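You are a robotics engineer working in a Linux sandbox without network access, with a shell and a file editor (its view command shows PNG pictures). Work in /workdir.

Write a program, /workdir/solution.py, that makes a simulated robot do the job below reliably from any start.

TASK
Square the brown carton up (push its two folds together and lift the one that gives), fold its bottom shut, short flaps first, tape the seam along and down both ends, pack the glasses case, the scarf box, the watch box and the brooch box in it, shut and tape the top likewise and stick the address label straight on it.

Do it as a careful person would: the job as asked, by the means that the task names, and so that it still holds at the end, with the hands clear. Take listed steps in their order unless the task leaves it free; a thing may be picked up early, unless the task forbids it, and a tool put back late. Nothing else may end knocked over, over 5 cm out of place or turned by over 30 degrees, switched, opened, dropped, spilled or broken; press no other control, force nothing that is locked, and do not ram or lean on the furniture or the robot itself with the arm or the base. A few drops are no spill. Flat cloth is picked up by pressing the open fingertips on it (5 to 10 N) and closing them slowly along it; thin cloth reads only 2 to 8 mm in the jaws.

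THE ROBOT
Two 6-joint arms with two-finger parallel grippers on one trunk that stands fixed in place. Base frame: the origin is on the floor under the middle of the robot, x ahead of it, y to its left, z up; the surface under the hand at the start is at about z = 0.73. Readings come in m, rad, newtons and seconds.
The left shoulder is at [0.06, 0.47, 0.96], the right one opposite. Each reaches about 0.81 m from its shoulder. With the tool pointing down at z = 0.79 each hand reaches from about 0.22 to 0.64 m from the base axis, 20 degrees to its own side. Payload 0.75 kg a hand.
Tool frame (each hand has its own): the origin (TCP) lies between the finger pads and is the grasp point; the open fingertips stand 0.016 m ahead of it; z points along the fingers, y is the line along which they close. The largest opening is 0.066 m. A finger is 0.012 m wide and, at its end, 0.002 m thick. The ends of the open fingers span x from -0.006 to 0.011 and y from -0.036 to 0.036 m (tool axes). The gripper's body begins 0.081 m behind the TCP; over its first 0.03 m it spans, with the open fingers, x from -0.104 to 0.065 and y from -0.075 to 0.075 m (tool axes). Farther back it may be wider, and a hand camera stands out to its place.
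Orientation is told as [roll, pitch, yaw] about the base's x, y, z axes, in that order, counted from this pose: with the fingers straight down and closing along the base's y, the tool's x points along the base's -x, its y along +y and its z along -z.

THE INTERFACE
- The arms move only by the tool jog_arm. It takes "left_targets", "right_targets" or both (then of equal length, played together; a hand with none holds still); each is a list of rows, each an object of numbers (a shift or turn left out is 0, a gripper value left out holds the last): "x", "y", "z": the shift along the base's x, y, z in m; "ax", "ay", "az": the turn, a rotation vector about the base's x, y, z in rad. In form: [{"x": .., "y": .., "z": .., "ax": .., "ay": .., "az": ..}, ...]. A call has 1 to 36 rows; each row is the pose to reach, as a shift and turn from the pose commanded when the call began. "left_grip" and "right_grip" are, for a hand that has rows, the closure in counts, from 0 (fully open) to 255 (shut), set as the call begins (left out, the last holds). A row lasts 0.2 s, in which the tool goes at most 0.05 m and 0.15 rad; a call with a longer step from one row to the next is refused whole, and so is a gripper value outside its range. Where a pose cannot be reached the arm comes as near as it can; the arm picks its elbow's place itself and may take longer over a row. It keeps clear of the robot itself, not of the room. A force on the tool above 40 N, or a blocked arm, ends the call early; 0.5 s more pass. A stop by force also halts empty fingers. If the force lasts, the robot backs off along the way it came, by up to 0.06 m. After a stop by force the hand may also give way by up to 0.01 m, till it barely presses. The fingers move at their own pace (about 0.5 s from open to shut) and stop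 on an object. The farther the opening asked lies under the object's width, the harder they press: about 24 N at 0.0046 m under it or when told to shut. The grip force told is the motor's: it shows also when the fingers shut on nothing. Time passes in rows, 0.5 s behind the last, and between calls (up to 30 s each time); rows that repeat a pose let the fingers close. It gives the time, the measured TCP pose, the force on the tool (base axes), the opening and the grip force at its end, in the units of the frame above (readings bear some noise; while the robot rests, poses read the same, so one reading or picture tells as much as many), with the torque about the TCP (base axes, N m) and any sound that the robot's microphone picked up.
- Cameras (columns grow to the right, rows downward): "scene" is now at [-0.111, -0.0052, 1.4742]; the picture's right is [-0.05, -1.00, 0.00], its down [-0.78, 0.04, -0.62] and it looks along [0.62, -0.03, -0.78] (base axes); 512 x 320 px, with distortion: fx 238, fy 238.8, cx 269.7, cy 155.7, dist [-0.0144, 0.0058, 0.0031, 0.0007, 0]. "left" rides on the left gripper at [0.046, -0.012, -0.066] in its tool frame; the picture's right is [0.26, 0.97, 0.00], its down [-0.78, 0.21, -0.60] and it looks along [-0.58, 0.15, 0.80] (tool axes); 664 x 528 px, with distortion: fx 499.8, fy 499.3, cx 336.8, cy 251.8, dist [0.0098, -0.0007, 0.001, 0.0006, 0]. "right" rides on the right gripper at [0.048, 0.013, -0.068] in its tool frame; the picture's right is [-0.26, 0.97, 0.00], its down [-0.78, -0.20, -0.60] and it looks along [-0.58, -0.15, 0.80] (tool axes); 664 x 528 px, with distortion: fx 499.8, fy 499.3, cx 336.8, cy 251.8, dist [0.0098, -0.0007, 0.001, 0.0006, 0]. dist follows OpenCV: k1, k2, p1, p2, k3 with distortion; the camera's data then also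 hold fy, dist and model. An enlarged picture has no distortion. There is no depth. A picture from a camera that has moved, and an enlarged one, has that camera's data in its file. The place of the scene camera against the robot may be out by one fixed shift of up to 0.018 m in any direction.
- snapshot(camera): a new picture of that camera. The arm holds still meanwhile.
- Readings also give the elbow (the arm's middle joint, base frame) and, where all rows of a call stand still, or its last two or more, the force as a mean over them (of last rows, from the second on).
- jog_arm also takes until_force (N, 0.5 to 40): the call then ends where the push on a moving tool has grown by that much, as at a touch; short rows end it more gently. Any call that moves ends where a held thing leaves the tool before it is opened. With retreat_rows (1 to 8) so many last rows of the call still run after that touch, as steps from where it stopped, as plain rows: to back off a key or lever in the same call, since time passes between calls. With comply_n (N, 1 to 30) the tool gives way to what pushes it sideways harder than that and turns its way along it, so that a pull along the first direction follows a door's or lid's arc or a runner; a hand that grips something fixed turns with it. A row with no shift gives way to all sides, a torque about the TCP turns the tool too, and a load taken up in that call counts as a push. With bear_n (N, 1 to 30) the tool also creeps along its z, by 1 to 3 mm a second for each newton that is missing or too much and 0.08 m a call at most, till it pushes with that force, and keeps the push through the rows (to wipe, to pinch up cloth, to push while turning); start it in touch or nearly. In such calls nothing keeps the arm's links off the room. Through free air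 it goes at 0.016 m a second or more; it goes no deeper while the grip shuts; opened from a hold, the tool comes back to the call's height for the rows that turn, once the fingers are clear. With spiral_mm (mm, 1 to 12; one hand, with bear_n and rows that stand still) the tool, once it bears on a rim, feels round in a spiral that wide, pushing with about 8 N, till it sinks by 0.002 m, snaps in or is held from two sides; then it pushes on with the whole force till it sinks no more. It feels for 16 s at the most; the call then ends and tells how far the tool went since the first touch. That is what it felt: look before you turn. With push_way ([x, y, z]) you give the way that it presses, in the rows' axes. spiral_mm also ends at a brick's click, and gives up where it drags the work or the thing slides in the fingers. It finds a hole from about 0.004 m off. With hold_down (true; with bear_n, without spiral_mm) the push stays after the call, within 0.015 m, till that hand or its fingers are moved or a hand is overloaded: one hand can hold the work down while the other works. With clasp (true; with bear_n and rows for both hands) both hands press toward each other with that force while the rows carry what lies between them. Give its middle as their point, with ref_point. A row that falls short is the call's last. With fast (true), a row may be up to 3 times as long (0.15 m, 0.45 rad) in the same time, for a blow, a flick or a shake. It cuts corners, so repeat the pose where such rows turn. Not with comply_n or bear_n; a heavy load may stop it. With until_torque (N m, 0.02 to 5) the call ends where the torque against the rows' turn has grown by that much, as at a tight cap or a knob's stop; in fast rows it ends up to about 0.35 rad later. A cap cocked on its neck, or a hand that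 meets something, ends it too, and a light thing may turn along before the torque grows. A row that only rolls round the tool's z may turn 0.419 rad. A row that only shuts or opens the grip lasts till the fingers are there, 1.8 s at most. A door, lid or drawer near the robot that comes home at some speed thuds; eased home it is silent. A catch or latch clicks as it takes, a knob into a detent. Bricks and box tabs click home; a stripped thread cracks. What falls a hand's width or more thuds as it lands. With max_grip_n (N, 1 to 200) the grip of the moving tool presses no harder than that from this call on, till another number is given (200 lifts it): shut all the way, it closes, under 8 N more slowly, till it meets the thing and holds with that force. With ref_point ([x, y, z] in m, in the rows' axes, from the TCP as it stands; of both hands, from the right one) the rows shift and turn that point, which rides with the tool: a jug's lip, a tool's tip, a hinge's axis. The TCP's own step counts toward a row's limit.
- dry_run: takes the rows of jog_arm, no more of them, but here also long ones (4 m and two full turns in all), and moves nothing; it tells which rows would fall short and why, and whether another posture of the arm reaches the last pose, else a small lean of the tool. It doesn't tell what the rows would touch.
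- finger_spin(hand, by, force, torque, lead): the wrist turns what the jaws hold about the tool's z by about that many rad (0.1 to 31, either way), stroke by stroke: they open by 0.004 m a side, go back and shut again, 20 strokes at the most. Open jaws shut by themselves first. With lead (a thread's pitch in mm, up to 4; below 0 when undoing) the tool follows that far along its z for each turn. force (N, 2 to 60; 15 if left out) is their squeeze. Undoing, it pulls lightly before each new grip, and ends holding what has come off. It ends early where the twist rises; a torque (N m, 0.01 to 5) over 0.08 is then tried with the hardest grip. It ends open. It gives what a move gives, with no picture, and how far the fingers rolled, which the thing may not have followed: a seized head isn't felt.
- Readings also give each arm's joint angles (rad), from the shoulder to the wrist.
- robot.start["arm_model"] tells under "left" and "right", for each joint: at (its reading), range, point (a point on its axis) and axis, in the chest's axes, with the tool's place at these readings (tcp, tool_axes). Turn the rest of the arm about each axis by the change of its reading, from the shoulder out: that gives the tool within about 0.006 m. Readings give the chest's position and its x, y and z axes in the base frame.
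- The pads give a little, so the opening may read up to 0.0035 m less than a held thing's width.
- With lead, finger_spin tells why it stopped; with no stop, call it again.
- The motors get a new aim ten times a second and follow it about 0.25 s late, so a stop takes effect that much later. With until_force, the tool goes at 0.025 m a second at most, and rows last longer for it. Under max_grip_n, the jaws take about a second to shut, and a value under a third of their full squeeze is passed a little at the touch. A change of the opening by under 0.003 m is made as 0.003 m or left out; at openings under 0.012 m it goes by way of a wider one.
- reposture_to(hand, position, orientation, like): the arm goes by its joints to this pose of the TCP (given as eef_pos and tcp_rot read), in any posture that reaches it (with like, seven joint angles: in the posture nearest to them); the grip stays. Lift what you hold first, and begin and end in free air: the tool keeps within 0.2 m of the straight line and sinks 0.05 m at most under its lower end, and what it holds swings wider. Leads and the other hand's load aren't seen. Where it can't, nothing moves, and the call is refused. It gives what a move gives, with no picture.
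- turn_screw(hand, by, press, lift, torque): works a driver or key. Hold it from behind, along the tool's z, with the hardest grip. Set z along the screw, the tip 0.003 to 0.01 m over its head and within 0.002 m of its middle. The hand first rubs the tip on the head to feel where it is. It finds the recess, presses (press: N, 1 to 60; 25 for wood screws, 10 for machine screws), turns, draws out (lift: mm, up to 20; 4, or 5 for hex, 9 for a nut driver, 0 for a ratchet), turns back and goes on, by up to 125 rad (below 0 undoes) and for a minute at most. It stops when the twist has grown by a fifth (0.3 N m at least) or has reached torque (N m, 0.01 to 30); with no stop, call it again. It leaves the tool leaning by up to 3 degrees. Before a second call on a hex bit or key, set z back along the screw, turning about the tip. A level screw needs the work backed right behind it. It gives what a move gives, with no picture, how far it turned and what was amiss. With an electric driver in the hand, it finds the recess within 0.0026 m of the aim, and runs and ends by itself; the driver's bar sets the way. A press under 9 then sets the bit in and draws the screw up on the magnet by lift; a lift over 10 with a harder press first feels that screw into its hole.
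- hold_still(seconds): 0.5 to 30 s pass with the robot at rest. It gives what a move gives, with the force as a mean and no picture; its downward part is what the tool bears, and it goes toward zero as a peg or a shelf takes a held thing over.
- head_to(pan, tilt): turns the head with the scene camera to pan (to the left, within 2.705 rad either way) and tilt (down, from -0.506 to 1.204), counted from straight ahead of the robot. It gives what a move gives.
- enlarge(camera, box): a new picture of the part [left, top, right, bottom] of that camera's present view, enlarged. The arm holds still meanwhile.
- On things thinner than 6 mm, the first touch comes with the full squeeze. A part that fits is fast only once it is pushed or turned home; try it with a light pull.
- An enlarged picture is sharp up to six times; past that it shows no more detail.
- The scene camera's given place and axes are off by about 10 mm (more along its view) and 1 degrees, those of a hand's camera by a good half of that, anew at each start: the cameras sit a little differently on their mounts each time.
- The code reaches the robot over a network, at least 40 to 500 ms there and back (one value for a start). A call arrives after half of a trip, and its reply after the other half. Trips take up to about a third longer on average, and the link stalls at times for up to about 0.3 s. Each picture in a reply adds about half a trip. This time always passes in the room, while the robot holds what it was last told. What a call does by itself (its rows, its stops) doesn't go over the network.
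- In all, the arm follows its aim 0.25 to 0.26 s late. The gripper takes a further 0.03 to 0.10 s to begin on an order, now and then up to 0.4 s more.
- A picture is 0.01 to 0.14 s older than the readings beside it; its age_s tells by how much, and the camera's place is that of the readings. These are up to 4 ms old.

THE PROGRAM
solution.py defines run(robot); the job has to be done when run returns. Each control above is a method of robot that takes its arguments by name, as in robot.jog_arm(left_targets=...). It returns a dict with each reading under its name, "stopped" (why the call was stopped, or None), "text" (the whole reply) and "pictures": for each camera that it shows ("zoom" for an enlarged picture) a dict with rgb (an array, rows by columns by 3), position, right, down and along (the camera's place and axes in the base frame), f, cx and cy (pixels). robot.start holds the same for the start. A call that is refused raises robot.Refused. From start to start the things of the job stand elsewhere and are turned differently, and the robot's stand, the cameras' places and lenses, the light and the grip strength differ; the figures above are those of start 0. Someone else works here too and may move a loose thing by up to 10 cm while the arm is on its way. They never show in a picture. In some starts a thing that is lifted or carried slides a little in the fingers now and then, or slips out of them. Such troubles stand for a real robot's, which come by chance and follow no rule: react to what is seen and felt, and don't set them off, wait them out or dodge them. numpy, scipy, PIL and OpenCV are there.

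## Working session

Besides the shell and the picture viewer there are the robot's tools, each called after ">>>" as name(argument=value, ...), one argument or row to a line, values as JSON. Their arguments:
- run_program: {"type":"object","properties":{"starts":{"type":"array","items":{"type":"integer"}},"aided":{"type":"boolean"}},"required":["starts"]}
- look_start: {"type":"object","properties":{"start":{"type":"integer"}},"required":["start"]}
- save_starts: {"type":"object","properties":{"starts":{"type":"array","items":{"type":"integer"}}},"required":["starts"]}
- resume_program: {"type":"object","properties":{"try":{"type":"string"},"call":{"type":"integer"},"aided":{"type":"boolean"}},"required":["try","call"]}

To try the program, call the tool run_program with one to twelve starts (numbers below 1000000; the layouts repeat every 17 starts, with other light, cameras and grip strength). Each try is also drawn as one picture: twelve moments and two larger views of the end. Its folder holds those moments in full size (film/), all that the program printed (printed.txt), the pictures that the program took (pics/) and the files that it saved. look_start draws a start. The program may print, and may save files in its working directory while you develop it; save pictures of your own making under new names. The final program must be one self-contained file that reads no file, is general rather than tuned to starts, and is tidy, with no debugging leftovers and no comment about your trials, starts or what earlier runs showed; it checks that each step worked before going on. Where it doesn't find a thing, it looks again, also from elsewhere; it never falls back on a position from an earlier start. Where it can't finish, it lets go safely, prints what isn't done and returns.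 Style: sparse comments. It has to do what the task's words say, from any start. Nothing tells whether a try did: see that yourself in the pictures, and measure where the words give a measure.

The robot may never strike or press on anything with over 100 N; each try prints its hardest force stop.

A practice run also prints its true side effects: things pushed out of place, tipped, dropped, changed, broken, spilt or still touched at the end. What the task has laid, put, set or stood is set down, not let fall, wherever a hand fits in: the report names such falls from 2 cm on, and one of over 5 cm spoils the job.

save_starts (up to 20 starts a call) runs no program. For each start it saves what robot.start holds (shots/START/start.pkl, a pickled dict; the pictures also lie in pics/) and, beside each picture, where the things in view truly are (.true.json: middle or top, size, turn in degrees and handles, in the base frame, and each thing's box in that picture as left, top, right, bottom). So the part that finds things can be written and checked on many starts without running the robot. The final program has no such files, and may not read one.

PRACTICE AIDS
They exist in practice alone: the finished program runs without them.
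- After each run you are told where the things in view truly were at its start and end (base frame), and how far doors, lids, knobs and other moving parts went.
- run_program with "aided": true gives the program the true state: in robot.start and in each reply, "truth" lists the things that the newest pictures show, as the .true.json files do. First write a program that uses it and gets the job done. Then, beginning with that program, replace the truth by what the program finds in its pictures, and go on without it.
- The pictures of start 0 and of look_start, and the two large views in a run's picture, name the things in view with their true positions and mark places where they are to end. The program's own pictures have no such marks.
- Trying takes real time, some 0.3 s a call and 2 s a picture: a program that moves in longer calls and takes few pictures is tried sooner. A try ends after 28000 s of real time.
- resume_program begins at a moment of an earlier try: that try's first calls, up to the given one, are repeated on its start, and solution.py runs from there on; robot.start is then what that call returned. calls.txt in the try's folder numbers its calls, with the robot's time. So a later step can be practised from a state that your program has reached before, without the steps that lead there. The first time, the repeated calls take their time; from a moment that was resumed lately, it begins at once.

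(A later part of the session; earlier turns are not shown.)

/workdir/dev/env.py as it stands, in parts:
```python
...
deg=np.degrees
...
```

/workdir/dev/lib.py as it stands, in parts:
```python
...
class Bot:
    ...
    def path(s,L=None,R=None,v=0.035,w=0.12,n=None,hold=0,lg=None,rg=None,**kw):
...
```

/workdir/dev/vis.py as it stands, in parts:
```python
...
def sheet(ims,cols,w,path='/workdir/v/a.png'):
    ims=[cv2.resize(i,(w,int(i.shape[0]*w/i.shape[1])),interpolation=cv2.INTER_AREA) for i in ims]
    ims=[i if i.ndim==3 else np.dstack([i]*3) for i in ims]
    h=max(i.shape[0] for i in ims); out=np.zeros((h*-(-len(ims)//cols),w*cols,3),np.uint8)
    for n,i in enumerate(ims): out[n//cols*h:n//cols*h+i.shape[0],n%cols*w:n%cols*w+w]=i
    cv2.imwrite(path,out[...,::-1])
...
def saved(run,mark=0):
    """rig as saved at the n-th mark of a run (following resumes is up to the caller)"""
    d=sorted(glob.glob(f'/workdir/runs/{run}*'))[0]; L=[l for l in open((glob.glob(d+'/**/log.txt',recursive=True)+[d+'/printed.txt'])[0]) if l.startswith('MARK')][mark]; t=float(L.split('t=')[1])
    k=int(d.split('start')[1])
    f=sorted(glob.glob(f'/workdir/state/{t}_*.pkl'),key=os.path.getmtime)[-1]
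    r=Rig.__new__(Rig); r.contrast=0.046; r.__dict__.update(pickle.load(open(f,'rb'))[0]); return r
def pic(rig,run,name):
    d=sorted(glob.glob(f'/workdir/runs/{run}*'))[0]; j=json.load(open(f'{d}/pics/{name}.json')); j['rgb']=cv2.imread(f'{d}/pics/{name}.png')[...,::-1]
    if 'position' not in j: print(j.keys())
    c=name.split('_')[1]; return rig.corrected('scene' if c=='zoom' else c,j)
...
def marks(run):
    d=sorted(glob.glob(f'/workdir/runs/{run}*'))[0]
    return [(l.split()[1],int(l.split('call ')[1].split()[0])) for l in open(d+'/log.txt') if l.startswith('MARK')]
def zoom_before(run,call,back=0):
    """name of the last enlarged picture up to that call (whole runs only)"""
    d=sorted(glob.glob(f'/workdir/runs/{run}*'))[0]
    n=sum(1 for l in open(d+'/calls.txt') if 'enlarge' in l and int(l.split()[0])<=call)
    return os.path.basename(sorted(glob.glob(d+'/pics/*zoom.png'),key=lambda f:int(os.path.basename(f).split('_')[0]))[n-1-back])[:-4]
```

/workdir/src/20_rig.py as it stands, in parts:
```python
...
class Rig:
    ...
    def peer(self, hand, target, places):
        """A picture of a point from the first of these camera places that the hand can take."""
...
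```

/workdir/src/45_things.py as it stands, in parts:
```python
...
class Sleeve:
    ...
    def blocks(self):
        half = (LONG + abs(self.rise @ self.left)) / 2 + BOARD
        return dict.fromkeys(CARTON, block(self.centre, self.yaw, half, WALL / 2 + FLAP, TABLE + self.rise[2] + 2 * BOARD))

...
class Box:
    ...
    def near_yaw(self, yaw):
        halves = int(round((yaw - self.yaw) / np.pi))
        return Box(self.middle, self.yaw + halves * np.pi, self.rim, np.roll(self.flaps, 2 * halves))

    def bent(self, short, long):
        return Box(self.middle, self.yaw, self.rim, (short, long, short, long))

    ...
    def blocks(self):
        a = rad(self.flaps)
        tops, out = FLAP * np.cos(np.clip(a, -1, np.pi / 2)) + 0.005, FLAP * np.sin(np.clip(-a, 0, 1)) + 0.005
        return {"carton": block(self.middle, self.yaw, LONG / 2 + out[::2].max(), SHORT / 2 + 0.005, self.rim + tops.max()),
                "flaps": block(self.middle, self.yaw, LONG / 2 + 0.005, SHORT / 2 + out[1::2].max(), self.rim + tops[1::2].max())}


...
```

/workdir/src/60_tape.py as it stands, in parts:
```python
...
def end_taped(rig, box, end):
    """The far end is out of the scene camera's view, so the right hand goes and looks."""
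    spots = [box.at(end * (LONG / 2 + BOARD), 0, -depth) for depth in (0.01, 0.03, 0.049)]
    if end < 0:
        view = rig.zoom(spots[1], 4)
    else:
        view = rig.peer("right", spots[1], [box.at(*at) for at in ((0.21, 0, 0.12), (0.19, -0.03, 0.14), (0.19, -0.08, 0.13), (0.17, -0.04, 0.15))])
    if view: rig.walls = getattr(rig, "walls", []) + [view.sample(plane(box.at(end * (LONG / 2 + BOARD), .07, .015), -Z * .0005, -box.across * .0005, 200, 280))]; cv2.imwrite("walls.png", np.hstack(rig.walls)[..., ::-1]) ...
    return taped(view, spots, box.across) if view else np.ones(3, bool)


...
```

```bash
cd /workdir && cat src/90_job.py src/80_label.py; cat dev/w.sh dev/log.sh
```

```text
# The job. Each step begins by looking, so that it can be done again after a hitch.


def stand(rig):
    review_items(rig)
    if isinstance(rig.things["carton"], Sleeve):
        square_up(rig)
        stand_on_top(rig, rig.things["carton"], free_place(rig, 0.41, -0.18, 90, HIGH_RIM).middle)


def swing_bottom(rig):
    rig.park("left")
    slide(rig, rig.things["carton"].near_yaw(rad(125)), free_place(rig, 0.4, -0.17, 158, HIGH_RIM, play=0.015), (0, 1))


def swing_top(rig):
    rig.park("left")
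    slide(rig, rig.things["carton"].near_yaw(0), free_place(rig, 0.42, -0.155, -22, LOW_RIM, play=0.015), (-1, 0))


def seal(rig, packed):
    box = rig.things["carton"].near_yaw(0)
    held = box.flaps.min() > 80 and seam_taped(rig, find_box(rig, box, free=HANDS)).sum() > 3
    if not held:
        fold_long_flaps(rig, packed)
    tape_seam(rig, not held)
    rig.park(*HANDS)
    rig.note("taped", 3)


def turn_up(rig):
    review_items(rig)
    if rig.things["carton"].rim > LOW_RIM:
        turn_over(rig, rig.things["carton"].near_yaw(0), free_place(rig, 0.42, -0.21, -5, LOW_RIM))


STEPS = [("find the things", take_stock),
         ("square the carton up", square_up),
         ("stand it on its top", stand),
         ("fold the bottom's short flaps", lambda rig: fold_short_flaps(rig, False)),
         ("turn it for taping", swing_bottom),
         ("shut and tape the bottom", lambda rig: seal(rig, False)),
         ("turn it upright", turn_up),
         ("spread the top's long flaps", splay_long_flaps),
         ("pack the four things", pack),
         ("turn it for taping", swing_top),
         ("fold the top's short flaps", lambda rig: fold_short_flaps(rig, True)),
         ("shut and tape the top", lambda rig: seal(rig, True)),
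         ("stick the label on", stick_label)]


def make_safe(rig):
    """Lays the tape gun back, lets go of the rest and parks the hands."""
    if rig.gun and holding(rig, "right"):
        with contextlib.suppress(Failed):
            rig.resync("right")
            rig.shift("right", Z * 0.05 if rig.aim["right"][0][2] < 1.1 else 0 * Z, speed=0.015)
        with contextlib.suppress(Failed):
            put_gun_back(rig)
    rig.gun = None
    for hand in HANDS[::-1]:
        with contextlib.suppress(Failed):
            rig.withdraw(hand)


def attempt(rig, step):
    for _ in range(3):
        try:
            step(rig)
            return True
        except (Failed, rig.robot.Refused) as trouble:
            print("Trouble:", trouble)
            print([f"{f.name}:{f.lineno}" for f in __import__("traceback").extract_tb(trouble.__traceback__)[1:]])  #dev
            rig.note("trouble")
            make_safe(rig)
    return False


def run(robot):
    rig = Rig(robot)
    for n, (_, step) in enumerate(STEPS):
        if not attempt(rig, step):
            print("Not done:", "; ".join(name for name, _ in STEPS[n:]))
            return
    print("The carton is packed, taped and labelled.")


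# Labelling

LABEL = "address label"
LABEL_ASIDE = 0.04


def label_pinch(label, skew, back=0.0, up=0.0):
    """The left hand with its jaws over and under the near end of a level label, whose cross axis stays level in them."""
    R = rz(label.yaw) @ ry(rad(28)) @ rz(skew) @ facing(X, Y)
    p, R = tip_at(label.middle - heading(label.yaw) * (label.length / 2 - 0.013 + back) + Z * (label.height + up), R)
    return p - R[:, 0] * 0.0025, R


def label_place(box):
    return Item(LABEL, box.at(0, LABEL_ASIDE), box.yaw, (*SIZES[LABEL][:2], box.rim + BOARD - TABLE))


def peel_label(rig, skew):
    """Takes the label by its overhanging end and lifts it off its feeder."""
    for up in (-0.002, 0, -0.004):
        label = approach(rig.things[LABEL], lambda seen: rig.go("left", label_pinch(seen, skew, 0.05, 0.005), grip=0.03),
                         lambda seen: find_item(rig, LABEL, seen.middle, ["left"]))
        rig.line("left", label_pinch(label, skew, 0.025, up), speed=0.02)
        rig.settle("left", within=0.001)
        rig.line("left", label_pinch(label, skew, 0, up), speed=0.01, rest=1)
        rig.grip("left", 0, rest=5, max_grip_n=200)
        lshow(rig, "shut")
        rig.line("left", label_pinch(label, skew, 0, 0.03), label_pinch(label, skew, 0.01, 0.1), speed=0.01)
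        rig.load["left"] = [vec([(0, -0.03, 0.06, 0.05)])]
        lshow(rig, "up")
        rig.go("left", label_pinch(label_place(rig.things["carton"]), skew, -0.028, 0.1), pace=0.6)
        view = rig.zoom(label.middle, 4)
        if item_evidence(rig, view, LABEL)[outline(view, label.parts()) > 0].mean() < 0:
            return
        rig.load["left"] = ()
    raise Failed("the label does not come off its feeder")


def stick_label(rig):
    def press(along, up, force=0.0):
        point = place.middle + box.along * along + Z * (place.height + up)
        return pressing("right", tip_at(point, facing(-Z, box.along)), -Z * force, point)

    def lay(back, up):
        return label_pinch(place, skew, back, up)

    label, box = find_item(rig, LABEL, rig.things[LABEL].middle, HANDS), find_box(rig, rig.things["carton"], free=HANDS)
    skew = max(rad(np.arange(-25, 6, 5)), key=lambda s: min(slack("left", label_pinch(at, s, *off)) for at in (label, label_place(box))
                                                            for off in ((0, 0), (0.05, 0), (0, 0.1))))
    print("skew", np.degrees(skew))  #dev
    peel_label(rig, skew)
    box = find_box(rig, box)
    place = label_place(box)
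    rig.line("left", lay(-0.028, 0.075), speed=0.01)
    rig.settle("left", within=0.001)
    rig.line("left", lay(-0.026, 0.062), lay(-0.016, 0.045), lay(-0.005, 0.025), lay(0, 0.008), speed=0.005, rest=1)
    rig.go("right", press(0.04, 0.04), grip=0.045)
    rig.settle("right")
    rig.line("right", press(0.04, 0), press(0.04, 0, 6), speed=0.008, rest=3)
    lshow(rig, "pressed")
    rig.line("left", lay(0, 0.012), grip=0.008, rest=3)
    rig.load["left"] = ()
    rig.line("left", lay(0.03, 0.012), speed=0.005, rest=1)
    rig.line("left", lay(0.05, 0.06), speed=0.02)
    rig.park("left")
    for along in (0.02, 0, -0.02, -0.04):
        rig.line("right", press(along + 0.02, 0.008), press(along, 0.008), press(along, 0), press(along, 0, 6), speed=0.01, rest=2)
    rig.line("right", press(-0.04, 0), press(-0.04, 0.06), speed=0.02)
    rig.park("right")
    lshow(rig, "done")
    place = label_place(find_box(rig, box))
    view = rig.zoom(place.middle + Z * place.height, 5)
    seen, (alike, _), _ = fit_item(view, item_evidence(rig, view, LABEL), place)
    print("label", alike, (seen.middle - place.middle) * 1000, np.degrees(seen.yaw - place.yaw))  #dev
    if alike < 0.8 or abs(seen.yaw - place.yaw) > rad(5):
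        raise Failed("the label does not lie flat and straight on the carton")
#!/bin/bash
sed -E 's/ +/ /g; s/rock \S+ //; s/box \[[^]]*\]//; s/\[[0-9]+\]>> heard: (.*)/\1/' $(ls -d /workdir/runs/$1* | head -1)/log.txt | tr '\n' '|' | sed -E 's/(rip|snap)\|/\1 /g' | tr '|' '\n' | cut -c1-170
#!/bin/bash
# log.sh RUNPREFIX [width]
for d in /workdir/runs/$1*; do echo "== $d"; cut -c1-${2:-220} $(find $d -name log.txt | head -1); done
```

```bash
cd /workdir && cat > dev/t48.py <<'E'
from vis import *
import env
class Stop(Exception): pass
def feas(r,target,place):
    r.go=lambda *a,**k: None; r.look=lambda h: True
    return bool(r.peer('right',target,[place]))
cands=[(0.21,0,0.12),(0.19,-0.03,0.14),(0.19,-0.08,0.13),(0.17,-0.04,0.15),(0.19,-0.12,0.1),(0.17,-0.1,0.12),(0.16,-0.07,0.14),(0.18,-0.15,0.08),(0.155,0,0.15),(0.2,-0.13,0.14),(0.17,-0.14,0.12)]
for d in sorted(glob.glob('/workdir/runs/110*'))+sorted(glob.glob('/workdir/runs/105*')):
    run=os.path.basename(d); m=marks(run)
    for st in ('4:','9:'):
        i=[j for j,x in enumerate(m) if x[0].startswith(st)]
        if not i: continue
        r=saved(run,i[0]); b=r.things['carton'].near_yaw(0).bent(90,90); r.blocks.update(b.blocks()); r.load={h:() for h in HANDS}
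        print(run,st,b.middle[:2],round(deg(b.yaw)),''.join('X' if feas(r,b.at(LONG/2+BOARD,0,-0.03),b.at(*c)) else '.' for c in cands),[ (v[:2].round(2),v[3:5].round(2)) for k,v in r.blocks.items() if 'clutter' in k and v[5]>0.9] if '24' in run else '')
E
python dev/t48.py
```

```text
110_start24 4: [ 0.405 -0.177] -23 XXXXXXXXXXX [(array([0.93, 0.37]), array([0.18, 0.04])), (array([ 0.78, -0.34]), array([0.22, 0.18]))]
110_start24 9: [ 0.42  -0.154] -22 ....XXXX.XX [(array([0.93, 0.37]), array([0.18, 0.04])), (array([ 0.78, -0.34]), array([0.22, 0.18]))]
110_start26 4: [ 0.4   -0.173] -21 XXXXXXXXXXX 
110_start26 9: [ 0.421 -0.157] -23 XXXXXXXXXXX 
110_start28 4: [ 0.413 -0.175] -22 XXXXXXXXXXX 
110_start29 4: [ 0.407 -0.177] -22 XXXXXXXXXXX 
110_start29 9: [ 0.417 -0.16 ] -23 XXXXXXXXXXX 
110_start30 4: [ 0.415 -0.174] -21 XXXXXXXXXXX 
110_start30 9: [ 0.422 -0.152] -21 XXXXXXXXXXX 
110_start31 4: [ 0.403 -0.172] -22 XXXXXXXXXXX 
110_start32 4: [ 0.415 -0.174] -22 XXXXXXXXXXX 
110_start32 9: [ 0.423 -0.155] -23 XXXXXXXXXXX 
110_start33 4: [ 0.415 -0.176] -23 XXXXXXXXXXX 
110_start33 9: [ 0.416 -0.16 ] -26 XXXXXXXXXXX 
110_start34 4: [ 0.404 -0.174] -22 XXXXXXXXXXX 
110_start35 4: [ 0.404 -0.174] -22 XXXXXXXXXXX 
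110_start35 9: [ 0.415 -0.16 ] -24 XXXXXXXXXXX 
105_start12 4: [ 0.406 -0.176] -23 XXXXXXXXXXX 
105_start12 9: [ 0.397 -0.176] -24 XXXXXXXXXXX 
105_start13 4: [ 0.421 -0.174] -22 XXXXXXXXXXX 
105_start13 9: [ 0.42  -0.165] -20 XXXXXXXXXXX 
105_start14 4: [ 0.401 -0.173] -22 XXXXXXXXXXX 
105_start15 4: [ 0.413 -0.173] -22 XXXXXXXXXXX 
105_start16 4: [ 0.416 -0.173] -22 XXXXXXXXXXX 
105_start18 4: [ 0.403 -0.176] -21 XXXXXXXXXXX 
105_start19 4: [ 0.415 -0.177] -21 XXXXXXXXXXX 
105_start20 4: [ 0.418 -0.176] -22 XXXXXXXXXXX 
105_start20 9: [ 0.413 -0.17 ] -22 XXXXXXXXXXX 
105_start21 4: [ 0.402 -0.174] -23 XXXXXXXXXXX 
105_start21 9: [ 0.401 -0.17 ] -22 XXXXXXXXXXX 
105_start22 4: [ 0.407 -0.177] -22 XXXXXXXXXXX 
105_start23 4: [ 0.413 -0.173] -21 XXXXXXXXXXX 
105_start23 9: [ 0.419 -0.166] -22 XXXXXXXXXXX 
```

```bash
cd /workdir && python - <<'E'
p='src/60_tape.py'; s=open(p).read()
s=s.replace('''[box.at(*at) for at in ((0.21, 0, 0.12), (0.19, -0.03, 0.14), (0.19, -0.08, 0.13), (0.17, -0.04, 0.15))])''','''[box.at(*at) for at in ((0.21, 0, 0.12), (0.19, -0.03, 0.14), (0.19, -0.08, 0.13),
                                                                    (0.19, -0.12, 0.1), (0.17, -0.1, 0.12), (0.16, -0.07, 0.14))])''')
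open(p,'w').write(s)
E
sed -n '/MARK 0/,/MARK 2/p' runs/110_start26/log.txt | cut -c1-230 | head -60; sed -n '/MARK 0/,$p' runs/110_start25/log.txt | cut -c1-160 | head -40
```

```text
MARK 0:find_the_things cpu 12 call 47 t=85.2
squeezed:  wall 2 B 0 ? 0 0 T 0 ? 0 0
raised -2:  wall 2 B 0 ? 0 0 T 0 ? 0 0
   [96]>> stopped in row 20 (right hand): the arm was blocked (hand on something outside); the commanded pose is now the measured one
     F [0.5, -0.9, -0.7] [-4.8, -1.3, 0.9] qL [0.937, 0.752, 0.0, 1.569, 0.072, 0.454, 2.902] qR [0.213, 0.88, 0.0, 1.223, 0.075, 1.035, 1.258]
Squaring again: stopped in row 20 (right hand): the arm was blocked (hand on something outside); the commanded pose is now the measured one
squeezed:  wall 6 B 0 -0 0 0 T 0 ? ? 0
   [116]>> stopped in row 4 (right hand): the arm was blocked (hand on something outside); the commanded pose is now the measured one
     F [0.4, 0.5, -0.9] [-5.7, -1.6, 1.0] qL [0.918, 0.747, 0.0, 1.606, 0.148, 0.382, 2.786] qR [0.206, 0.834, 0.0, 1.285, 0.079, 1.023, 1.276]
Squaring again: stopped in row 4 (right hand): the arm was blocked (hand on something outside); the commanded pose is now the measured one
   [134]>> stopped in row 23 (right hand): the arm was blocked (hand on something outside); the commanded pose is now the measured one
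     F [0.7, -0.8, -1.2] [-5.1, -2.3, 0.6] qL [0.895, 0.737, 0.0, 1.653, 0.283, 0.293, 2.618] qR [0.202, 0.836, 0.0, 1.309, 0.084, 0.993, 1.292]
Squaring again: stopped in row 23 (right hand): the arm was blocked (hand on something outside); the commanded pose is now the measured one
   [152]>> stopped in row 19 (right hand): the arm was blocked (hand on something outside); the commanded pose is now the measured one
     F [-0.1, -0.5, -0.4] [-2.5, -2.1, -0.4] qL [0.888, 0.775, 0.0, 1.522, 0.138, 0.499, 2.724] qR [0.202, 0.817, 0.0, 1.349, 0.079, 0.972, 1.321]
Squaring again: stopped in row 19 (right hand): the arm was blocked (hand on something outside); the commanded pose is now the measured one
squeezed:  wall 4 B 0 -0 ? 0 T 0 ? 0 0
raised 9:  wall 27 B 0 -0 ? 0 T 0 ? 0 0
stood: c=[ 0.433 -0.083  0.817] long=[-0.33  0.94  0.05] up=[ 0.94  0.33 -0.01] wall 82 B 0 -0 ? 0 T 0 ? 0 0
alone: c=[ 0.433 -0.083  0.817] long=[-0.33  0.94  0.05] up=[ 0.94  0.33 -0.01] wall 82 B 0 -0 ? 0 T 0 ? 0 0
overbent:  wall 135 B ? -0 0 0 T ? 0 0 0
MARK 1:square_the_carton_up cpu 19 call 183 t=333.4
clasped: c=[ 0.429 -0.072  0.819] long=[-0.32  0.95  0.  ] up=[0.95 0.32 0.  ] wall 89 B 0 -0 0 0 T 0 0 ? ?
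turned: c=[ 0.412 -0.183  0.912] long=[-0.06  1.    0.03] up=[ 0.01  0.03 -1.  ] wall 85 B 0 -0 0 0 T 0 0 ? ?
down: c=[ 0.413 -0.182  0.87 ] long=[-0.06  1.    0.03] up=[ 0.    0.03 -1.  ] wall 86 B 0 -0 0 0 T 0 0 ? ?
MARK 2:stand_it_on_its_top cpu 1 call 199 t=357.8
MARK 0:find_the_things cpu 12 call 47 t=95.4
   [63] miss carton #1 [0.803 0.604]
   [64] miss carton #2 [0.782 0.564]
   [69] miss carton #1 [0.808 0.588]
   [70] miss carton #2 [0.806 0.545]
squeezed:  wall 2 B 0 ? 0 0 T 0 ? 0 0
raised -31:  wall 2 B 0 ? 0 0 T 0 ? 0 0
   [86] miss carton #1 [0.771 0.552]
   [87] miss carton #2 [0.776 0.538]
   [91] miss carton #1 [0.825 0.612]
   [92] miss carton #2 [0.82  0.599]
squeezed:  wall 2 B 0 ? 0 0 T 0 ? 0 0
raised -36:  wall 2 B 0 ? 0 0 T 0 ? 0 0
   [108] miss carton #1 [0.766 0.549]
   [109] miss carton #2 [0.755 0.516]
   [113] miss carton #1 [0.803 0.528]
   [114] miss carton #2 [0.83  0.517]
   [139] miss carton #1 [0.76  0.523]
   [140] miss carton #2 [0.765 0.5  ]
squeezed:  wall 2 B 0 ? 0 0 T 0 ? 0 0
raised -31:  wall 2 B 0 ? 0 0 T 0 ? 0 0
   [156] miss carton #1 [0.649 0.467]
   [157] miss carton #2 [0.703 0.489]
   [161] miss carton #1 [0.735 0.619]
   [162] miss carton #2 [0.73 0.56]
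squeezed:  wall 2 B 0 ? 0 0 T 0 ? 0 0
raised -34:  wall 2 B 0 ? 0 0 T 0 ? 0 0
   [178] miss carton #1 [0.654 0.466]
   [179] miss carton #2 [0.664 0.446]
   [183] miss carton #1 [0.743 0.627]
   [184] miss carton #2 [0.753 0.606]
squeezed:  wall 2 B 0 ? 0 0 T 0 ? 0 0
raised -25:  wall 2 B 0 ? 0 0 T 0 ? 0 0
   [200] miss carton #1 [0.682 0.511]
   [201] miss carton #2 [0.644 0.45 ]
   [205] miss carton #1 [0.741 0.614]
   [206] miss carton #2 [0.77  0.591]
squeezed:  wall 2 B 0 ? 0 0 T 0 ? 0 0
raised -32:  wall 2 B 0 ? 0 0 T 0 ? 0 0
   [222] miss carton #1 [0.687 0.527]
```

```bash
cd /workdir && sed -n '60,100p' runs/110_start26/calls.txt | cut -c1-130; cat > dev/t49.py <<'E'
from vis import *
run='110_start26'; r=saved(run,0)
ims=[pic(r,run,zoom_before(run,c)).rgb for c in (60,75,92,97,115,117)]
sheet(ims,3,520)
E
python dev/t49.py
```

```text
60 110.3 s jog_arm
61 111.3 s jog_arm
62 113.5 s jog_arm
63 113.6 s enlarge
64 120.9 s jog_arm
65 121.0 s enlarge
66 122.5 s jog_arm
67 123.3 s jog_arm
68 124.3 s jog_arm
69 125.3 s jog_arm
70 126.3 s jog_arm
71 127.5 s jog_arm
72 129.7 s jog_arm
73 135.0 s jog_arm
74 135.1 s enlarge
75 138.5 s jog_arm
76 138.6 s enlarge
77 141.5 s jog_arm
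78 143.7 s jog_arm
79 143.8 s enlarge
80 150.1 s jog_arm
81 150.2 s enlarge
82 151.6 s jog_arm
83 154.0 s jog_arm
84 155.0 s jog_arm
85 157.2 s jog_arm
86 157.3 s enlarge
87 163.6 s jog_arm
88 163.7 s enlarge
89 165.2 s jog_arm
90 166.0 s jog_arm
91 167.0 s jog_arm
92 168.0 s jog_arm
93 169.0 s jog_arm
94 170.2 s jog_arm
95 172.4 s jog_arm
96 176.9 s jog_arm
97 177.7 s reposture_to
98 178.5 s reposture_to
99 179.9 s jog_arm
100 181.5 s jog_arm
```

View /workdir/v/a.png

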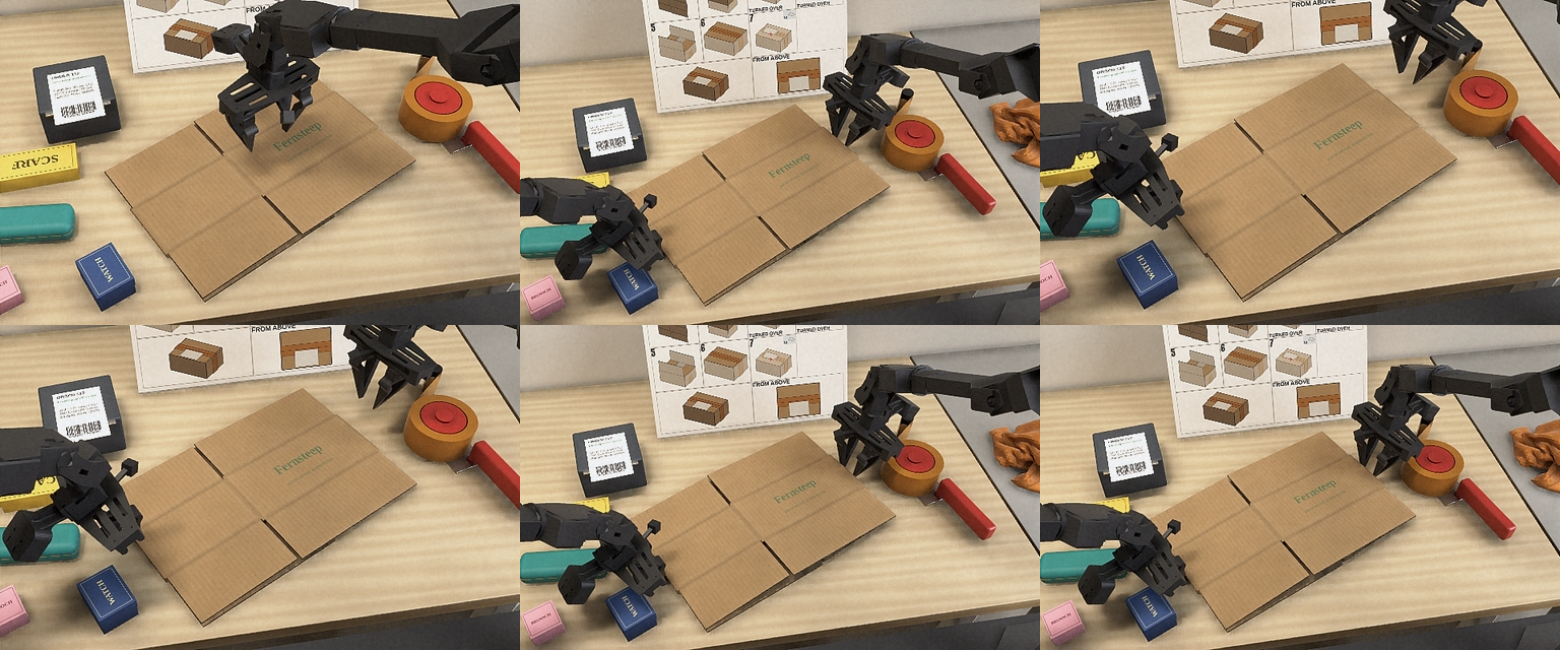

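>>> run_program(
  starts=[36,37,38,39,40,41,42,43,44,45,46,47],
  aided=true,
)

```text
start 36: the program ran to its end; ended at 1705 s after 869 calls; force stops 0; side effects: none; picture: runs/113_start36/film.png
truly, at the start (base frame, m): brown carton middle [0.438, -0.085, 0.732], turned -83.0 degrees; glasses case middle [0.472, 0.186, 0.748], turned -87.0 degrees; brown carton inside top [0.393, -0.09, 0.818], turned -83.0 degrees; scarf box middle [0.594, 0.141, 0.745], turned 84.0 degrees; watch box middle [0.358, 0.124, 0.75], turned -149.0 degrees; brooch box middle [0.435, 0.317, 0.744], turned -166.0 degrees; address label middle [0.686, 0.183, 0.805], turned -101.0 degrees; brown carton left bottom flap middle [0.344, -0.061, 0.739], turned to 0.0 degrees (shut 90.0, open 0.0); brown carton front bottom flap middle [0.344, -0.096, 0.732], turned to 0.0 degrees (shut 90.0, open 0.0); brown carton left wall middle [0.434, -0.05, 0.739], turned to 2.0 degrees (shut 90.0, open 0.0); brown carton back bottom flap middle [0.365, -0.265, 0.742], turned to 0.0 degrees (shut 90.0, open 0.0); brown carton left top flap middle [0.523, -0.039, 0.739], turned to 0.0 degrees (shut 90.0, open 0.0); brown carton back wall middle [0.458, -0.254, 0.742], turned to 178.0 degrees (shut 90.0, open 0.0); brown carton front top flap middle [0.531, -0.074, 0.732], turned to 0.0 degrees (shut 90.0, open 0.0); brown carton back top flap middle [0.551, -0.243, 0.742], turned to 0.0 degrees (shut 90.0, open 0.0); phone bridge middle [0.567, 0.345, 0.747], turned -90.0 degrees
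truly, at the end (base frame, m): brown carton middle [0.383, -0.231, 0.782], turned 153.0 degrees; brown carton inside top [0.423, -0.154, 0.738], turned 153.0 degrees; scarf box middle [0.373, -0.171, 0.752], turned 153.0 degrees; address label middle [0.441, -0.114, 0.835], turned -118.0 degrees; battery pack middle [0.392, 0.54, 0.753], turned -86.0 degrees; purple turntable middle [0.382, 0.705, 0.739], turned -90.0 degrees; side rail middle [0.567, 0.512, 0.747], turned -90.0 degrees; light bar middle [0.567, 0.461, 0.752], turned 0.0 degrees; side rail middle [0.567, 0.562, 0.747], turned -90.0 degrees; light bar middle [0.567, 0.409, 0.752], turned 0.0 degrees; bar rest middle [0.567, 0.45, 0.736], turned -90.0 degrees; phone bridge middle [0.567, 0.345, 0.747], turned -90.0 degrees; orange t-shirt middle [0.59, -0.759, 0.76], its own corners (two of the hem, then the upper outer ends) [[0.604, -0.793, 0.737], [0.607, -0.766, 0.731], [0.675, -0.701, 0.731], [0.489, -0.787, 0.731]], the middle of its top edge [0.572, -0.715, 0.732], 21% lying open; red tape gun middle [0.537, -0.445, 0.759], turned 24.0 degrees
truly, parts that move: brown carton left bottom flap turns from 90 (shut) to 0 (open) degrees: 0 at the start, 0 to 147.8 on the way, 89.7 at the end; brown carton front bottom flap turns from 90 (shut) to 0 (open) degrees: 0 at the start, -5.1 to 90.3 on the way, 90 at the end; brown carton left wall turns from 90 (shut) to 0 (open) degrees: 2 at the start, 2 to 135 on the way, 88.1 at the end; brown carton back bottom flap turns from 90 (shut) to 0 (open) degrees: 0 at the start, -6.9 to 90.3 on the way, 90 at the end; brown carton left top flap turns from 90 (shut) to 0 (open) degrees: 0 at the start, -1.5 to 126.2 on the way, 90 at the end; brown carton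 back wall turns from 90 (shut) to 0 (open) degrees: 178 at the start, 45 to 178 on the way, 91.9 at the end; brown carton front top flap turns from 90 (shut) to 0 (open) degrees: 0 at the start, -85.3 to 90.3 on the way, 90 at the end; brown carton back top flap turns from 90 (shut) to 0 (open) degrees: 0 at the start, -81.1 to 90.3 on the way, 90.3 at the end
MARK 12:stick_the_label_on cpu 3 call 869 t=1704.3
label 0.98387545 [2.398 3.449 0.   ] -0.30815509680951114

start 37: the program ran to its end; ended at 1258 s after 761 calls; force stops 0; side effects: none; picture: runs/113_start37/film.png
truly, at the start (base frame, m): brown carton middle [0.487, -0.145, 0.732], turned -90.0 degrees; glasses case middle [0.453, 0.105, 0.748], turned -89.0 degrees; brown carton inside top [0.442, -0.145, 0.818], turned -90.0 degrees; scarf box middle [0.537, 0.105, 0.745], turned -92.0 degrees; watch box middle [0.367, 0.055, 0.75], turned -88.0 degrees; brooch box middle [0.39, 0.233, 0.744], turned 113.0 degrees; address label middle [0.65, 0.115, 0.805], turned -90.0 degrees; brown carton left bottom flap middle [0.397, -0.11, 0.739], turned to 0.0 degrees (shut 90.0, open 0.0); brown carton front bottom flap middle [0.393, -0.145, 0.732], turned to 0.0 degrees (shut 90.0, open 0.0); phone bridge middle [0.567, 0.295, 0.747], turned -90.0 degrees; brown carton left wall middle [0.487, -0.11, 0.739], turned to 2.0 degrees (shut 90.0, open 0.0); label feeder middle [0.676, 0.115, 0.767], turned -90.0 degrees; brown carton back bottom flap middle [0.393, -0.315, 0.742], turned to 0.0 degrees (shut 90.0, open 0.0); light bar middle [0.567, 0.359, 0.752], turned 0.0 degrees; brown carton left top flap middle [0.577, -0.11, 0.739], turned to 0.0 degrees (shut 90.0, open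 0.0); brown carton back wall middle [0.487, -0.315, 0.742], turned to 178.0 degrees (shut 90.0, open 0.0)
truly, at the end (base frame, m): brown carton middle [0.395, -0.236, 0.782], turned 156.0 degrees; brown carton inside top [0.43, -0.157, 0.738], turned 156.0 degrees; scarf box middle [0.377, -0.173, 0.752], turned -23.0 degrees; address label middle [0.438, -0.115, 0.835], turned -111.0 degrees; battery pack middle [0.392, 0.49, 0.753], turned -86.0 degrees; purple turntable middle [0.382, 0.655, 0.739], turned -90.0 degrees; red tape gun middle [0.508, -0.559, 0.759], turned 7.0 degrees; side rail middle [0.567, 0.512, 0.747], turned -90.0 degrees; side rail middle [0.567, 0.462, 0.747], turned -90.0 degrees; light bar middle [0.567, 0.411, 0.752], turned 0.0 degrees; bar rest middle [0.567, 0.4, 0.736], turned -90.0 degrees; light bar middle [0.567, 0.359, 0.752], turned 0.0 degrees; orange t-shirt middle [0.59, -0.809, 0.76], its own corners (two of the hem, then the upper outer ends) [[0.603, -0.843, 0.737], [0.607, -0.816, 0.731], [0.675, -0.751, 0.731], [0.489, -0.837, 0.731]], the middle of its top edge [0.572, -0.765, 0.732], 21% lying open; phone bridge middle [0.567, 0.295, 0.747], turned -90.0 degrees
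truly, parts that move: brown carton left bottom flap turns from 90 (shut) to 0 (open) degrees: 0 at the start, 0 to 145.5 on the way, 89.7 at the end; brown carton front bottom flap turns from 90 (shut) to 0 (open) degrees: 0 at the start, -3.8 to 90.4 on the way, 90 at the end; brown carton left wall turns from 90 (shut) to 0 (open) degrees: 2 at the start, 2 to 135 on the way, 89.7 at the end; brown carton back bottom flap turns from 90 (shut) to 0 (open) degrees: 0 at the start, -5.3 to 90.4 on the way, 90 at the end; brown carton left top flap turns from 90 (shut) to 0 (open) degrees: 0 at the start, 0 to 126.1 on the way, 90 at the end; brown carton back wall turns from 90 (shut) to 0 (open) degrees: 178 at the start, 45 to 178 on the way, 90.3 at the end; brown carton right bottom flap turns from 90 (shut) to 0 (open) degrees: -0 at the start, -0 to 148 on the way, 89.7 at the end; brown carton front top flap turns from 90 (shut) to 0 (open) degrees: 0 at the start, -84.1 to 90.3 on the way, 90.1 at the end
MARK 12:stick_the_label_on cpu 4 call 761 t=1257.5
label 0.9846327 [-5.721  6.255  0.   ] 2.020312905132866

start 38: the program ran to its end; ended at 1602 s after 792 calls; force stops 0; side effects: none; picture: runs/113_start38/film.png
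truly, at the start (base frame, m): brown carton middle [0.379, -0.094, 0.732], turned -95.0 degrees; glasses case middle [0.4, 0.134, 0.748], turned -91.0 degrees; brown carton inside top [0.335, -0.09, 0.818], turned -95.0 degrees; scarf box middle [0.497, 0.223, 0.745], turned 97.0 degrees; watch box middle [0.313, 0.092, 0.75], turned -47.0 degrees; brooch box middle [0.367, 0.29, 0.744], turned 105.0 degrees; address label middle [0.609, 0.095, 0.805], turned -60.0 degrees; brown carton back wall middle [0.363, -0.264, 0.742], turned to 178.0 degrees (shut 90.0, open 0.0); brown carton left wall middle [0.382, -0.059, 0.739], turned to 2.0 degrees (shut 90.0, open 0.0); brown carton back top flap middle [0.456, -0.272, 0.742], turned to 0.0 degrees (shut 90.0, open 0.0); brown carton back bottom flap middle [0.269, -0.255, 0.742], turned to 0.0 degrees (shut 90.0, open 0.0); brown carton front top flap middle [0.472, -0.103, 0.732], turned to 0.0 degrees (shut 90.0, open 0.0); brown carton left top flap middle [0.472, -0.068, 0.739], turned to 0.0 degrees (shut 90.0, open 0.0); brown carton front bottom flap middle [0.286, -0.085, 0.732], turned to 0.0 degrees (shut 90.0, open 0.0); brown carton left bottom flap middle [0.293, -0.051, 0.739], turned to 0.0 degrees (shut 90.0, open 0.0); phone bridge middle [0.517, 0.345, 0.747], turned -90.0 degrees
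truly, at the end (base frame, m): brown carton middle [0.386, -0.235, 0.782], turned 154.0 degrees; scarf box middle [0.371, -0.173, 0.752], turned -26.0 degrees; address label middle [0.441, -0.119, 0.835], turned -116.0 degrees; battery pack middle [0.342, 0.54, 0.753], turned -86.0 degrees; side rail middle [0.517, 0.512, 0.747], turned -90.0 degrees; light bar middle [0.517, 0.461, 0.752], turned 0.0 degrees; side rail middle [0.517, 0.562, 0.747], turned -90.0 degrees; purple turntable middle [0.332, 0.705, 0.739], turned -90.0 degrees; light bar middle [0.517, 0.409, 0.752], turned 0.0 degrees; bar rest middle [0.517, 0.45, 0.736], turned -90.0 degrees; phone bridge middle [0.517, 0.345, 0.747], turned -90.0 degrees; orange t-shirt middle [0.54, -0.759, 0.76], its own corners (two of the hem, then the upper outer ends) [[0.553, -0.793, 0.737], [0.557, -0.766, 0.731], [0.625, -0.701, 0.731], [0.439, -0.787, 0.731]], the middle of its top edge [0.522, -0.715, 0.732], 21% lying open; red tape gun middle [0.547, -0.467, 0.759], turned 20.0 degrees
truly, parts that move: brown carton back wall turns from 90 (shut) to 0 (open) degrees: 178 at the start, 45 to 178 on the way, 90.9 at the end; brown carton left wall turns from 90 (shut) to 0 (open) degrees: 2 at the start, 2 to 135 on the way, 89.1 at the end; brown carton back top flap turns from 90 (shut) to 0 (open) degrees: 0 at the start, -83.3 to 90.3 on the way, 90.3 at the end; brown carton back bottom flap turns from 90 (shut) to 0 (open) degrees: 0 at the start, -1.5 to 90.4 on the way, 90 at the end; brown carton front top flap turns from 90 (shut) to 0 (open) degrees: 0 at the start, -83.5 to 90.3 on the way, 90 at the end; brown carton left top flap turns from 90 (shut) to 0 (open) degrees: 0 at the start, 0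 to 125.7 on the way, 90 at the end; brown carton front bottom flap turns from 90 (shut) to 0 (open) degrees: 0 at the start, -1.5 to 90.4 on the way, 90 at the end; brown carton left bottom flap turns from 90 (shut) to 0 (open) degrees: 0 at the start, 0 to 148.1 on the way, 89.7 at the end
MARK 12:stick_the_label_on cpu 3 call 792 t=1601.8
label 0.9897517 [-0.157  1.812  0.   ] -0.03161162119404316

start 39: the program ran to its end; ended at 1262 s after 774 calls; force stops 0; side effects: none; picture: runs/113_start39/film.png
truly, at the start (base frame, m): brown carton middle [0.487, -0.145, 0.732], turned -90.0 degrees; glasses case middle [0.453, 0.105, 0.748], turned -89.0 degrees; brown carton inside top [0.442, -0.145, 0.818], turned -90.0 degrees; scarf box middle [0.537, 0.105, 0.745], turned -92.0 degrees; watch box middle [0.367, 0.055, 0.75], turned -88.0 degrees; brooch box middle [0.369, 0.221, 0.744], turned -39.0 degrees; address label middle [0.65, 0.115, 0.805], turned -90.0 degrees; brown carton left bottom flap middle [0.397, -0.11, 0.739], turned to 0.0 degrees (shut 90.0, open 0.0); brown carton front bottom flap middle [0.393, -0.145, 0.732], turned to 0.0 degrees (shut 90.0, open 0.0); brown carton left wall middle [0.487, -0.11, 0.739], turned to 2.0 degrees (shut 90.0, open 0.0); brown carton back bottom flap middle [0.393, -0.315, 0.742], turned to 0.0 degrees (shut 90.0, open 0.0); brown carton back wall middle [0.487, -0.315, 0.742], turned to 178.0 degrees (shut 90.0, open 0.0); brown carton left top flap middle [0.577, -0.11, 0.739], turned to 0.0 degrees (shut 90.0, open 0.0); brown carton front top flap middle [0.581, -0.145, 0.732], turned to 0.0 degrees (shut 90.0, open 0.0); phone bridge middle [0.567, 0.295, 0.747],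 turned -90.0 degrees; brown carton back top flap middle [0.581, -0.315, 0.742], turned to 0.0 degrees (shut 90.0, open 0.0)
truly, at the end (base frame, m): brown carton middle [0.388, -0.236, 0.782], turned 158.0 degrees; scarf box middle [0.371, -0.176, 0.752], turned 159.0 degrees; address label middle [0.436, -0.119, 0.835], turned -110.0 degrees; battery pack middle [0.392, 0.49, 0.753], turned -86.0 degrees; purple turntable middle [0.382, 0.655, 0.739], turned -90.0 degrees; red tape gun middle [0.512, -0.571, 0.759], turned 7.0 degrees; side rail middle [0.567, 0.512, 0.747], turned -90.0 degrees; side rail middle [0.567, 0.462, 0.747], turned -90.0 degrees; light bar middle [0.567, 0.411, 0.752], turned 0.0 degrees; bar rest middle [0.567, 0.4, 0.736], turned -90.0 degrees; light bar middle [0.567, 0.359, 0.752], turned 0.0 degrees; phone bridge middle [0.567, 0.295, 0.747], turned -90.0 degrees; orange t-shirt middle [0.59, -0.809, 0.76], its own corners (two of the hem, then the upper outer ends) [[0.604, -0.843, 0.737], [0.607, -0.816, 0.731], [0.675, -0.751, 0.731], [0.489, -0.837, 0.731]], the middle of its top edge [0.572, -0.765, 0.732], 21% lying open
truly, parts that move: brown carton left bottom flap turns from 90 (shut) to 0 (open) degrees: 0 at the start, 0 to 148.1 on the way, 89.7 at the end; brown carton front bottom flap turns from 90 (shut) to 0 (open) degrees: 0 at the start, -1.7 to 90.3 on the way, 90 at the end; brown carton left wall turns from 90 (shut) to 0 (open) degrees: 2 at the start, 2 to 135 on the way, 92.1 at the end; brown carton back bottom flap turns from 90 (shut) to 0 (open) degrees: 0 at the start, -2.3 to 90.3 on the way, 90 at the end; brown carton back wall turns from 90 (shut) to 0 (open) degrees: 178 at the start,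 45 to 178 on the way, 87.9 at the end; brown carton left top flap turns from 90 (shut) to 0 (open) degrees: 0 at the start, -0.1 to 126.2 on the way, 90 at the end; brown carton front top flap turns from 90 (shut) to 0 (open) degrees: 0 at the start, -81.4 to 90.3 on the way, 90 at the end; brown carton back top flap turns from 90 (shut) to 0 (open) degrees: 0 at the start, -82 to 90.3 on the way, 90.2 at the end
MARK 12:stick_the_label_on cpu 3 call 774 t=1262.2
label 0.9956491 [-2.003  0.864  0.   ] 1.8275149216356932

start 40: the program ran to its end; ended at 1598 s after 1023 calls; force stops 0; side effects: none; picture: runs/113_start40/film.png
truly, at the start (base frame, m): brown carton middle [0.487, -0.145, 0.732], turned -90.0 degrees; glasses case middle [0.453, 0.105, 0.748], turned -89.0 degrees; brown carton inside top [0.442, -0.145, 0.818], turned -90.0 degrees; scarf box middle [0.554, 0.086, 0.745], turned -89.0 degrees; watch box middle [0.367, 0.055, 0.75], turned -88.0 degrees; brooch box middle [0.336, 0.226, 0.744], turned 38.0 degrees; address label middle [0.65, 0.115, 0.805], turned -90.0 degrees; brown carton left bottom flap middle [0.397, -0.11, 0.739], turned to 0.0 degrees (shut 90.0, open 0.0); brown carton front bottom flap middle [0.393, -0.145, 0.732], turned to 0.0 degrees (shut 90.0, open 0.0); phone bridge middle [0.567, 0.295, 0.747], turned -90.0 degrees; brown carton left wall middle [0.487, -0.11, 0.739], turned to 2.0 degrees (shut 90.0, open 0.0); light bar middle [0.567, 0.359, 0.752], turned 0.0 degrees; brown carton back bottom flap middle [0.393, -0.315, 0.742], turned to 0.0 degrees (shut 90.0, open 0.0); label feeder middle [0.676, 0.115, 0.767], turned -90.0 degrees; light bar middle [0.567, 0.411, 0.752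], turned 0.0 degrees; bar rest middle [0.567, 0.4, 0.736], turned -90.0 degrees
truly, at the end (base frame, m): brown carton middle [0.371, -0.232, 0.782], turned 149.0 degrees; brown carton inside top [0.415, -0.158, 0.738], turned 149.0 degrees; scarf box middle [0.359, -0.169, 0.752], turned 150.0 degrees; address label middle [0.434, -0.121, 0.835], turned -118.0 degrees; battery pack middle [0.392, 0.49, 0.753], turned -86.0 degrees; purple turntable middle [0.382, 0.655, 0.739], turned -90.0 degrees; side rail middle [0.567, 0.512, 0.747], turned -90.0 degrees; side rail middle [0.567, 0.462, 0.747], turned -90.0 degrees; red tape gun middle [0.519, -0.568, 0.759], turned 10.0 degrees; light bar middle [0.567, 0.411, 0.752], turned 0.0 degrees; bar rest middle [0.567, 0.4, 0.736], turned -90.0 degrees; light bar middle [0.567, 0.359, 0.752], turned 0.0 degrees; phone bridge middle [0.567, 0.295, 0.747], turned -90.0 degrees; orange t-shirt middle [0.59, -0.809, 0.76], its own corners (two of the hem, then the upper outer ends) [[0.604, -0.843, 0.737], [0.607, -0.816, 0.731], [0.675, -0.751, 0.731], [0.489, -0.837, 0.731]], the middle of its top edge [0.572, -0.765, 0.732], 21% lying open
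truly, parts that move: brown carton left bottom flap turns from 90 (shut) to 0 (open) degrees: 0 at the start, 0 to 147.3 on the way, 89.7 at the end; brown carton front bottom flap turns from 90 (shut) to 0 (open) degrees: 0 at the start, -1.5 to 90.4 on the way, 90 at the end; brown carton left wall turns from 90 (shut) to 0 (open) degrees: 2 at the start, 2 to 135 on the way, 88.5 at the end; brown carton back bottom flap turns from 90 (shut) to 0 (open) degrees: 0 at the start, -1.5 to 90.4 on the way, 90 at the end; brown carton right bottom flap turns from 90 (shut) to 0 (open) degrees: -0 at the start, -0 to 147.4 on the way, 89.7 at the end; brown carton left top flap turns from 90 (shut) to 0 (open) degrees: 0 at the start, -1.1 to 126.2 on the way, 90 at the end; brown carton front top flap turns from 90 (shut) to 0 (open) degrees: 0 at the start, -83.9 to 90.3 on the way, 90.1 at the end; brown carton back wall turns from 90 (shut) to 0 (open) degrees: 178 at the start, 45 to 178 on the way, 91.5 at the end
MARK 12:stick_the_label_on cpu 4 call 1023 t=1597.9
label 0.98369825 [-0.024  3.182  0.   ] 1.8758613539445759

start 41: the program ran to its end; ended at 2232 s after 1472 calls; force stops 0; side effects: none; picture: runs/113_start41/film.png
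truly, at the start (base frame, m): brown carton middle [0.301, -0.182, 0.732], turned -76.0 degrees; glasses case middle [0.357, 0.093, 0.748], turned -89.0 degrees; brown carton inside top [0.258, -0.192, 0.818], turned -76.0 degrees; scarf box middle [0.433, 0.112, 0.745], turned -85.0 degrees; watch box middle [0.274, 0.158, 0.75], turned 4.0 degrees; brooch box middle [0.34, 0.301, 0.744], turned -82.0 degrees; address label middle [0.531, 0.078, 0.805], turned -76.0 degrees; brown carton back top flap middle [0.433, -0.324, 0.742], turned to 0.0 degrees (shut 90.0, open 0.0); brown carton front top flap middle [0.392, -0.159, 0.732], turned to 0.0 degrees (shut 90.0, open 0.0); brown carton back wall middle [0.342, -0.347, 0.742], turned to 178.0 degrees (shut 90.0, open 0.0); brown carton left top flap middle [0.38, -0.126, 0.739], turned to 0.0 degrees (shut 90.0, open 0.0); brown carton left wall middle [0.293, -0.147, 0.739], turned to 2.0 degrees (shut 90.0, open 0.0); brown carton back bottom flap middle [0.251, -0.369, 0.742], turned to 0.0 degrees (shut 90.0, open 0.0); brown carton left bottom flap middle [0.205, -0.169, 0.739], turned to 0.0 degrees (shut 90.0, open 0.0); red tape gun middle [0.418, -0.519, 0.759], turned 20.0 degrees; leaflet middle [0.711, -0.334, 0.863], turned -92.0 degrees
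truly, at the end (base frame, m): brown carton middle [0.38, -0.227, 0.782], turned 151.0 degrees; brown carton inside top [0.422, -0.151, 0.738], turned 151.0 degrees; scarf box middle [0.368, -0.165, 0.752], turned 151.0 degrees; address label middle [0.531, 0.078, 0.805], turned -76.0 degrees; battery pack middle [0.292, 0.49, 0.753], turned -86.0 degrees; side rail middle [0.467, 0.512, 0.747], turned -90.0 degrees; side rail middle [0.467, 0.462, 0.747], turned -90.0 degrees; purple turntable middle [0.282, 0.655, 0.739], turned -90.0 degrees; light bar middle [0.467, 0.411, 0.752], turned 0.0 degrees; bar rest middle [0.467, 0.4, 0.736], turned -90.0 degrees; red tape gun middle [0.424, -0.512, 0.759], turned 19.0 degrees; light bar middle [0.467, 0.359, 0.752], turned 0.0 degrees; orange t-shirt middle [0.49, -0.809, 0.76], its own corners (two of the hem, then the upper outer ends) [[0.504, -0.843, 0.737], [0.507, -0.816, 0.731], [0.575, -0.751, 0.731], [0.389, -0.837, 0.731]], the middle of its top edge [0.472, -0.765, 0.732], 21% lying open; phone bridge middle [0.467, 0.295, 0.747], turned -90.0 degrees
truly, parts that move: brown carton back top flap turns from 90 (shut) to 0 (open) degrees: 0 at the start, -82.9 to 90.3 on the way, 90.3 at the end; brown carton front top flap turns from 90 (shut) to 0 (open) degrees: 0 at the start, -81.7 to 90.3 on the way, 88.2 at the end; brown carton back wall turns from 90 (shut) to 0 (open) degrees: 178 at the start, 45 to 178 on the way, 89.9 at the end; brown carton left top flap turns from 90 (shut) to 0 (open) degrees: 0 at the start, -0.1 to 125 on the way, 90 at the end; brown carton left wall turns from 90 (shut) to 0 (open) degrees: 2 at the start, 2 to 135 on the way, 90.1 at the end; brown carton back bottom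 flap turns from 90 (shut) to 0 (open) degrees: 0 at the start, -3.1 to 90.3 on the way, 90 at the end; brown carton left bottom flap turns from 90 (shut) to 0 (open) degrees: 0 at the start, 0 to 148.1 on the way, 89.7 at the end; brown carton front bottom flap turns from 90 (shut) to 0 (open) degrees: 0 at the start, -1.9 to 90.3 on the way, 90 at the end
MARK gun call 1426 t=2153.4
FAILED shut and tape the top

start 42: the program ran to its end; ended at 1364 s after 857 calls; force stops 0; side effects: none; picture: runs/113_start42/film.png
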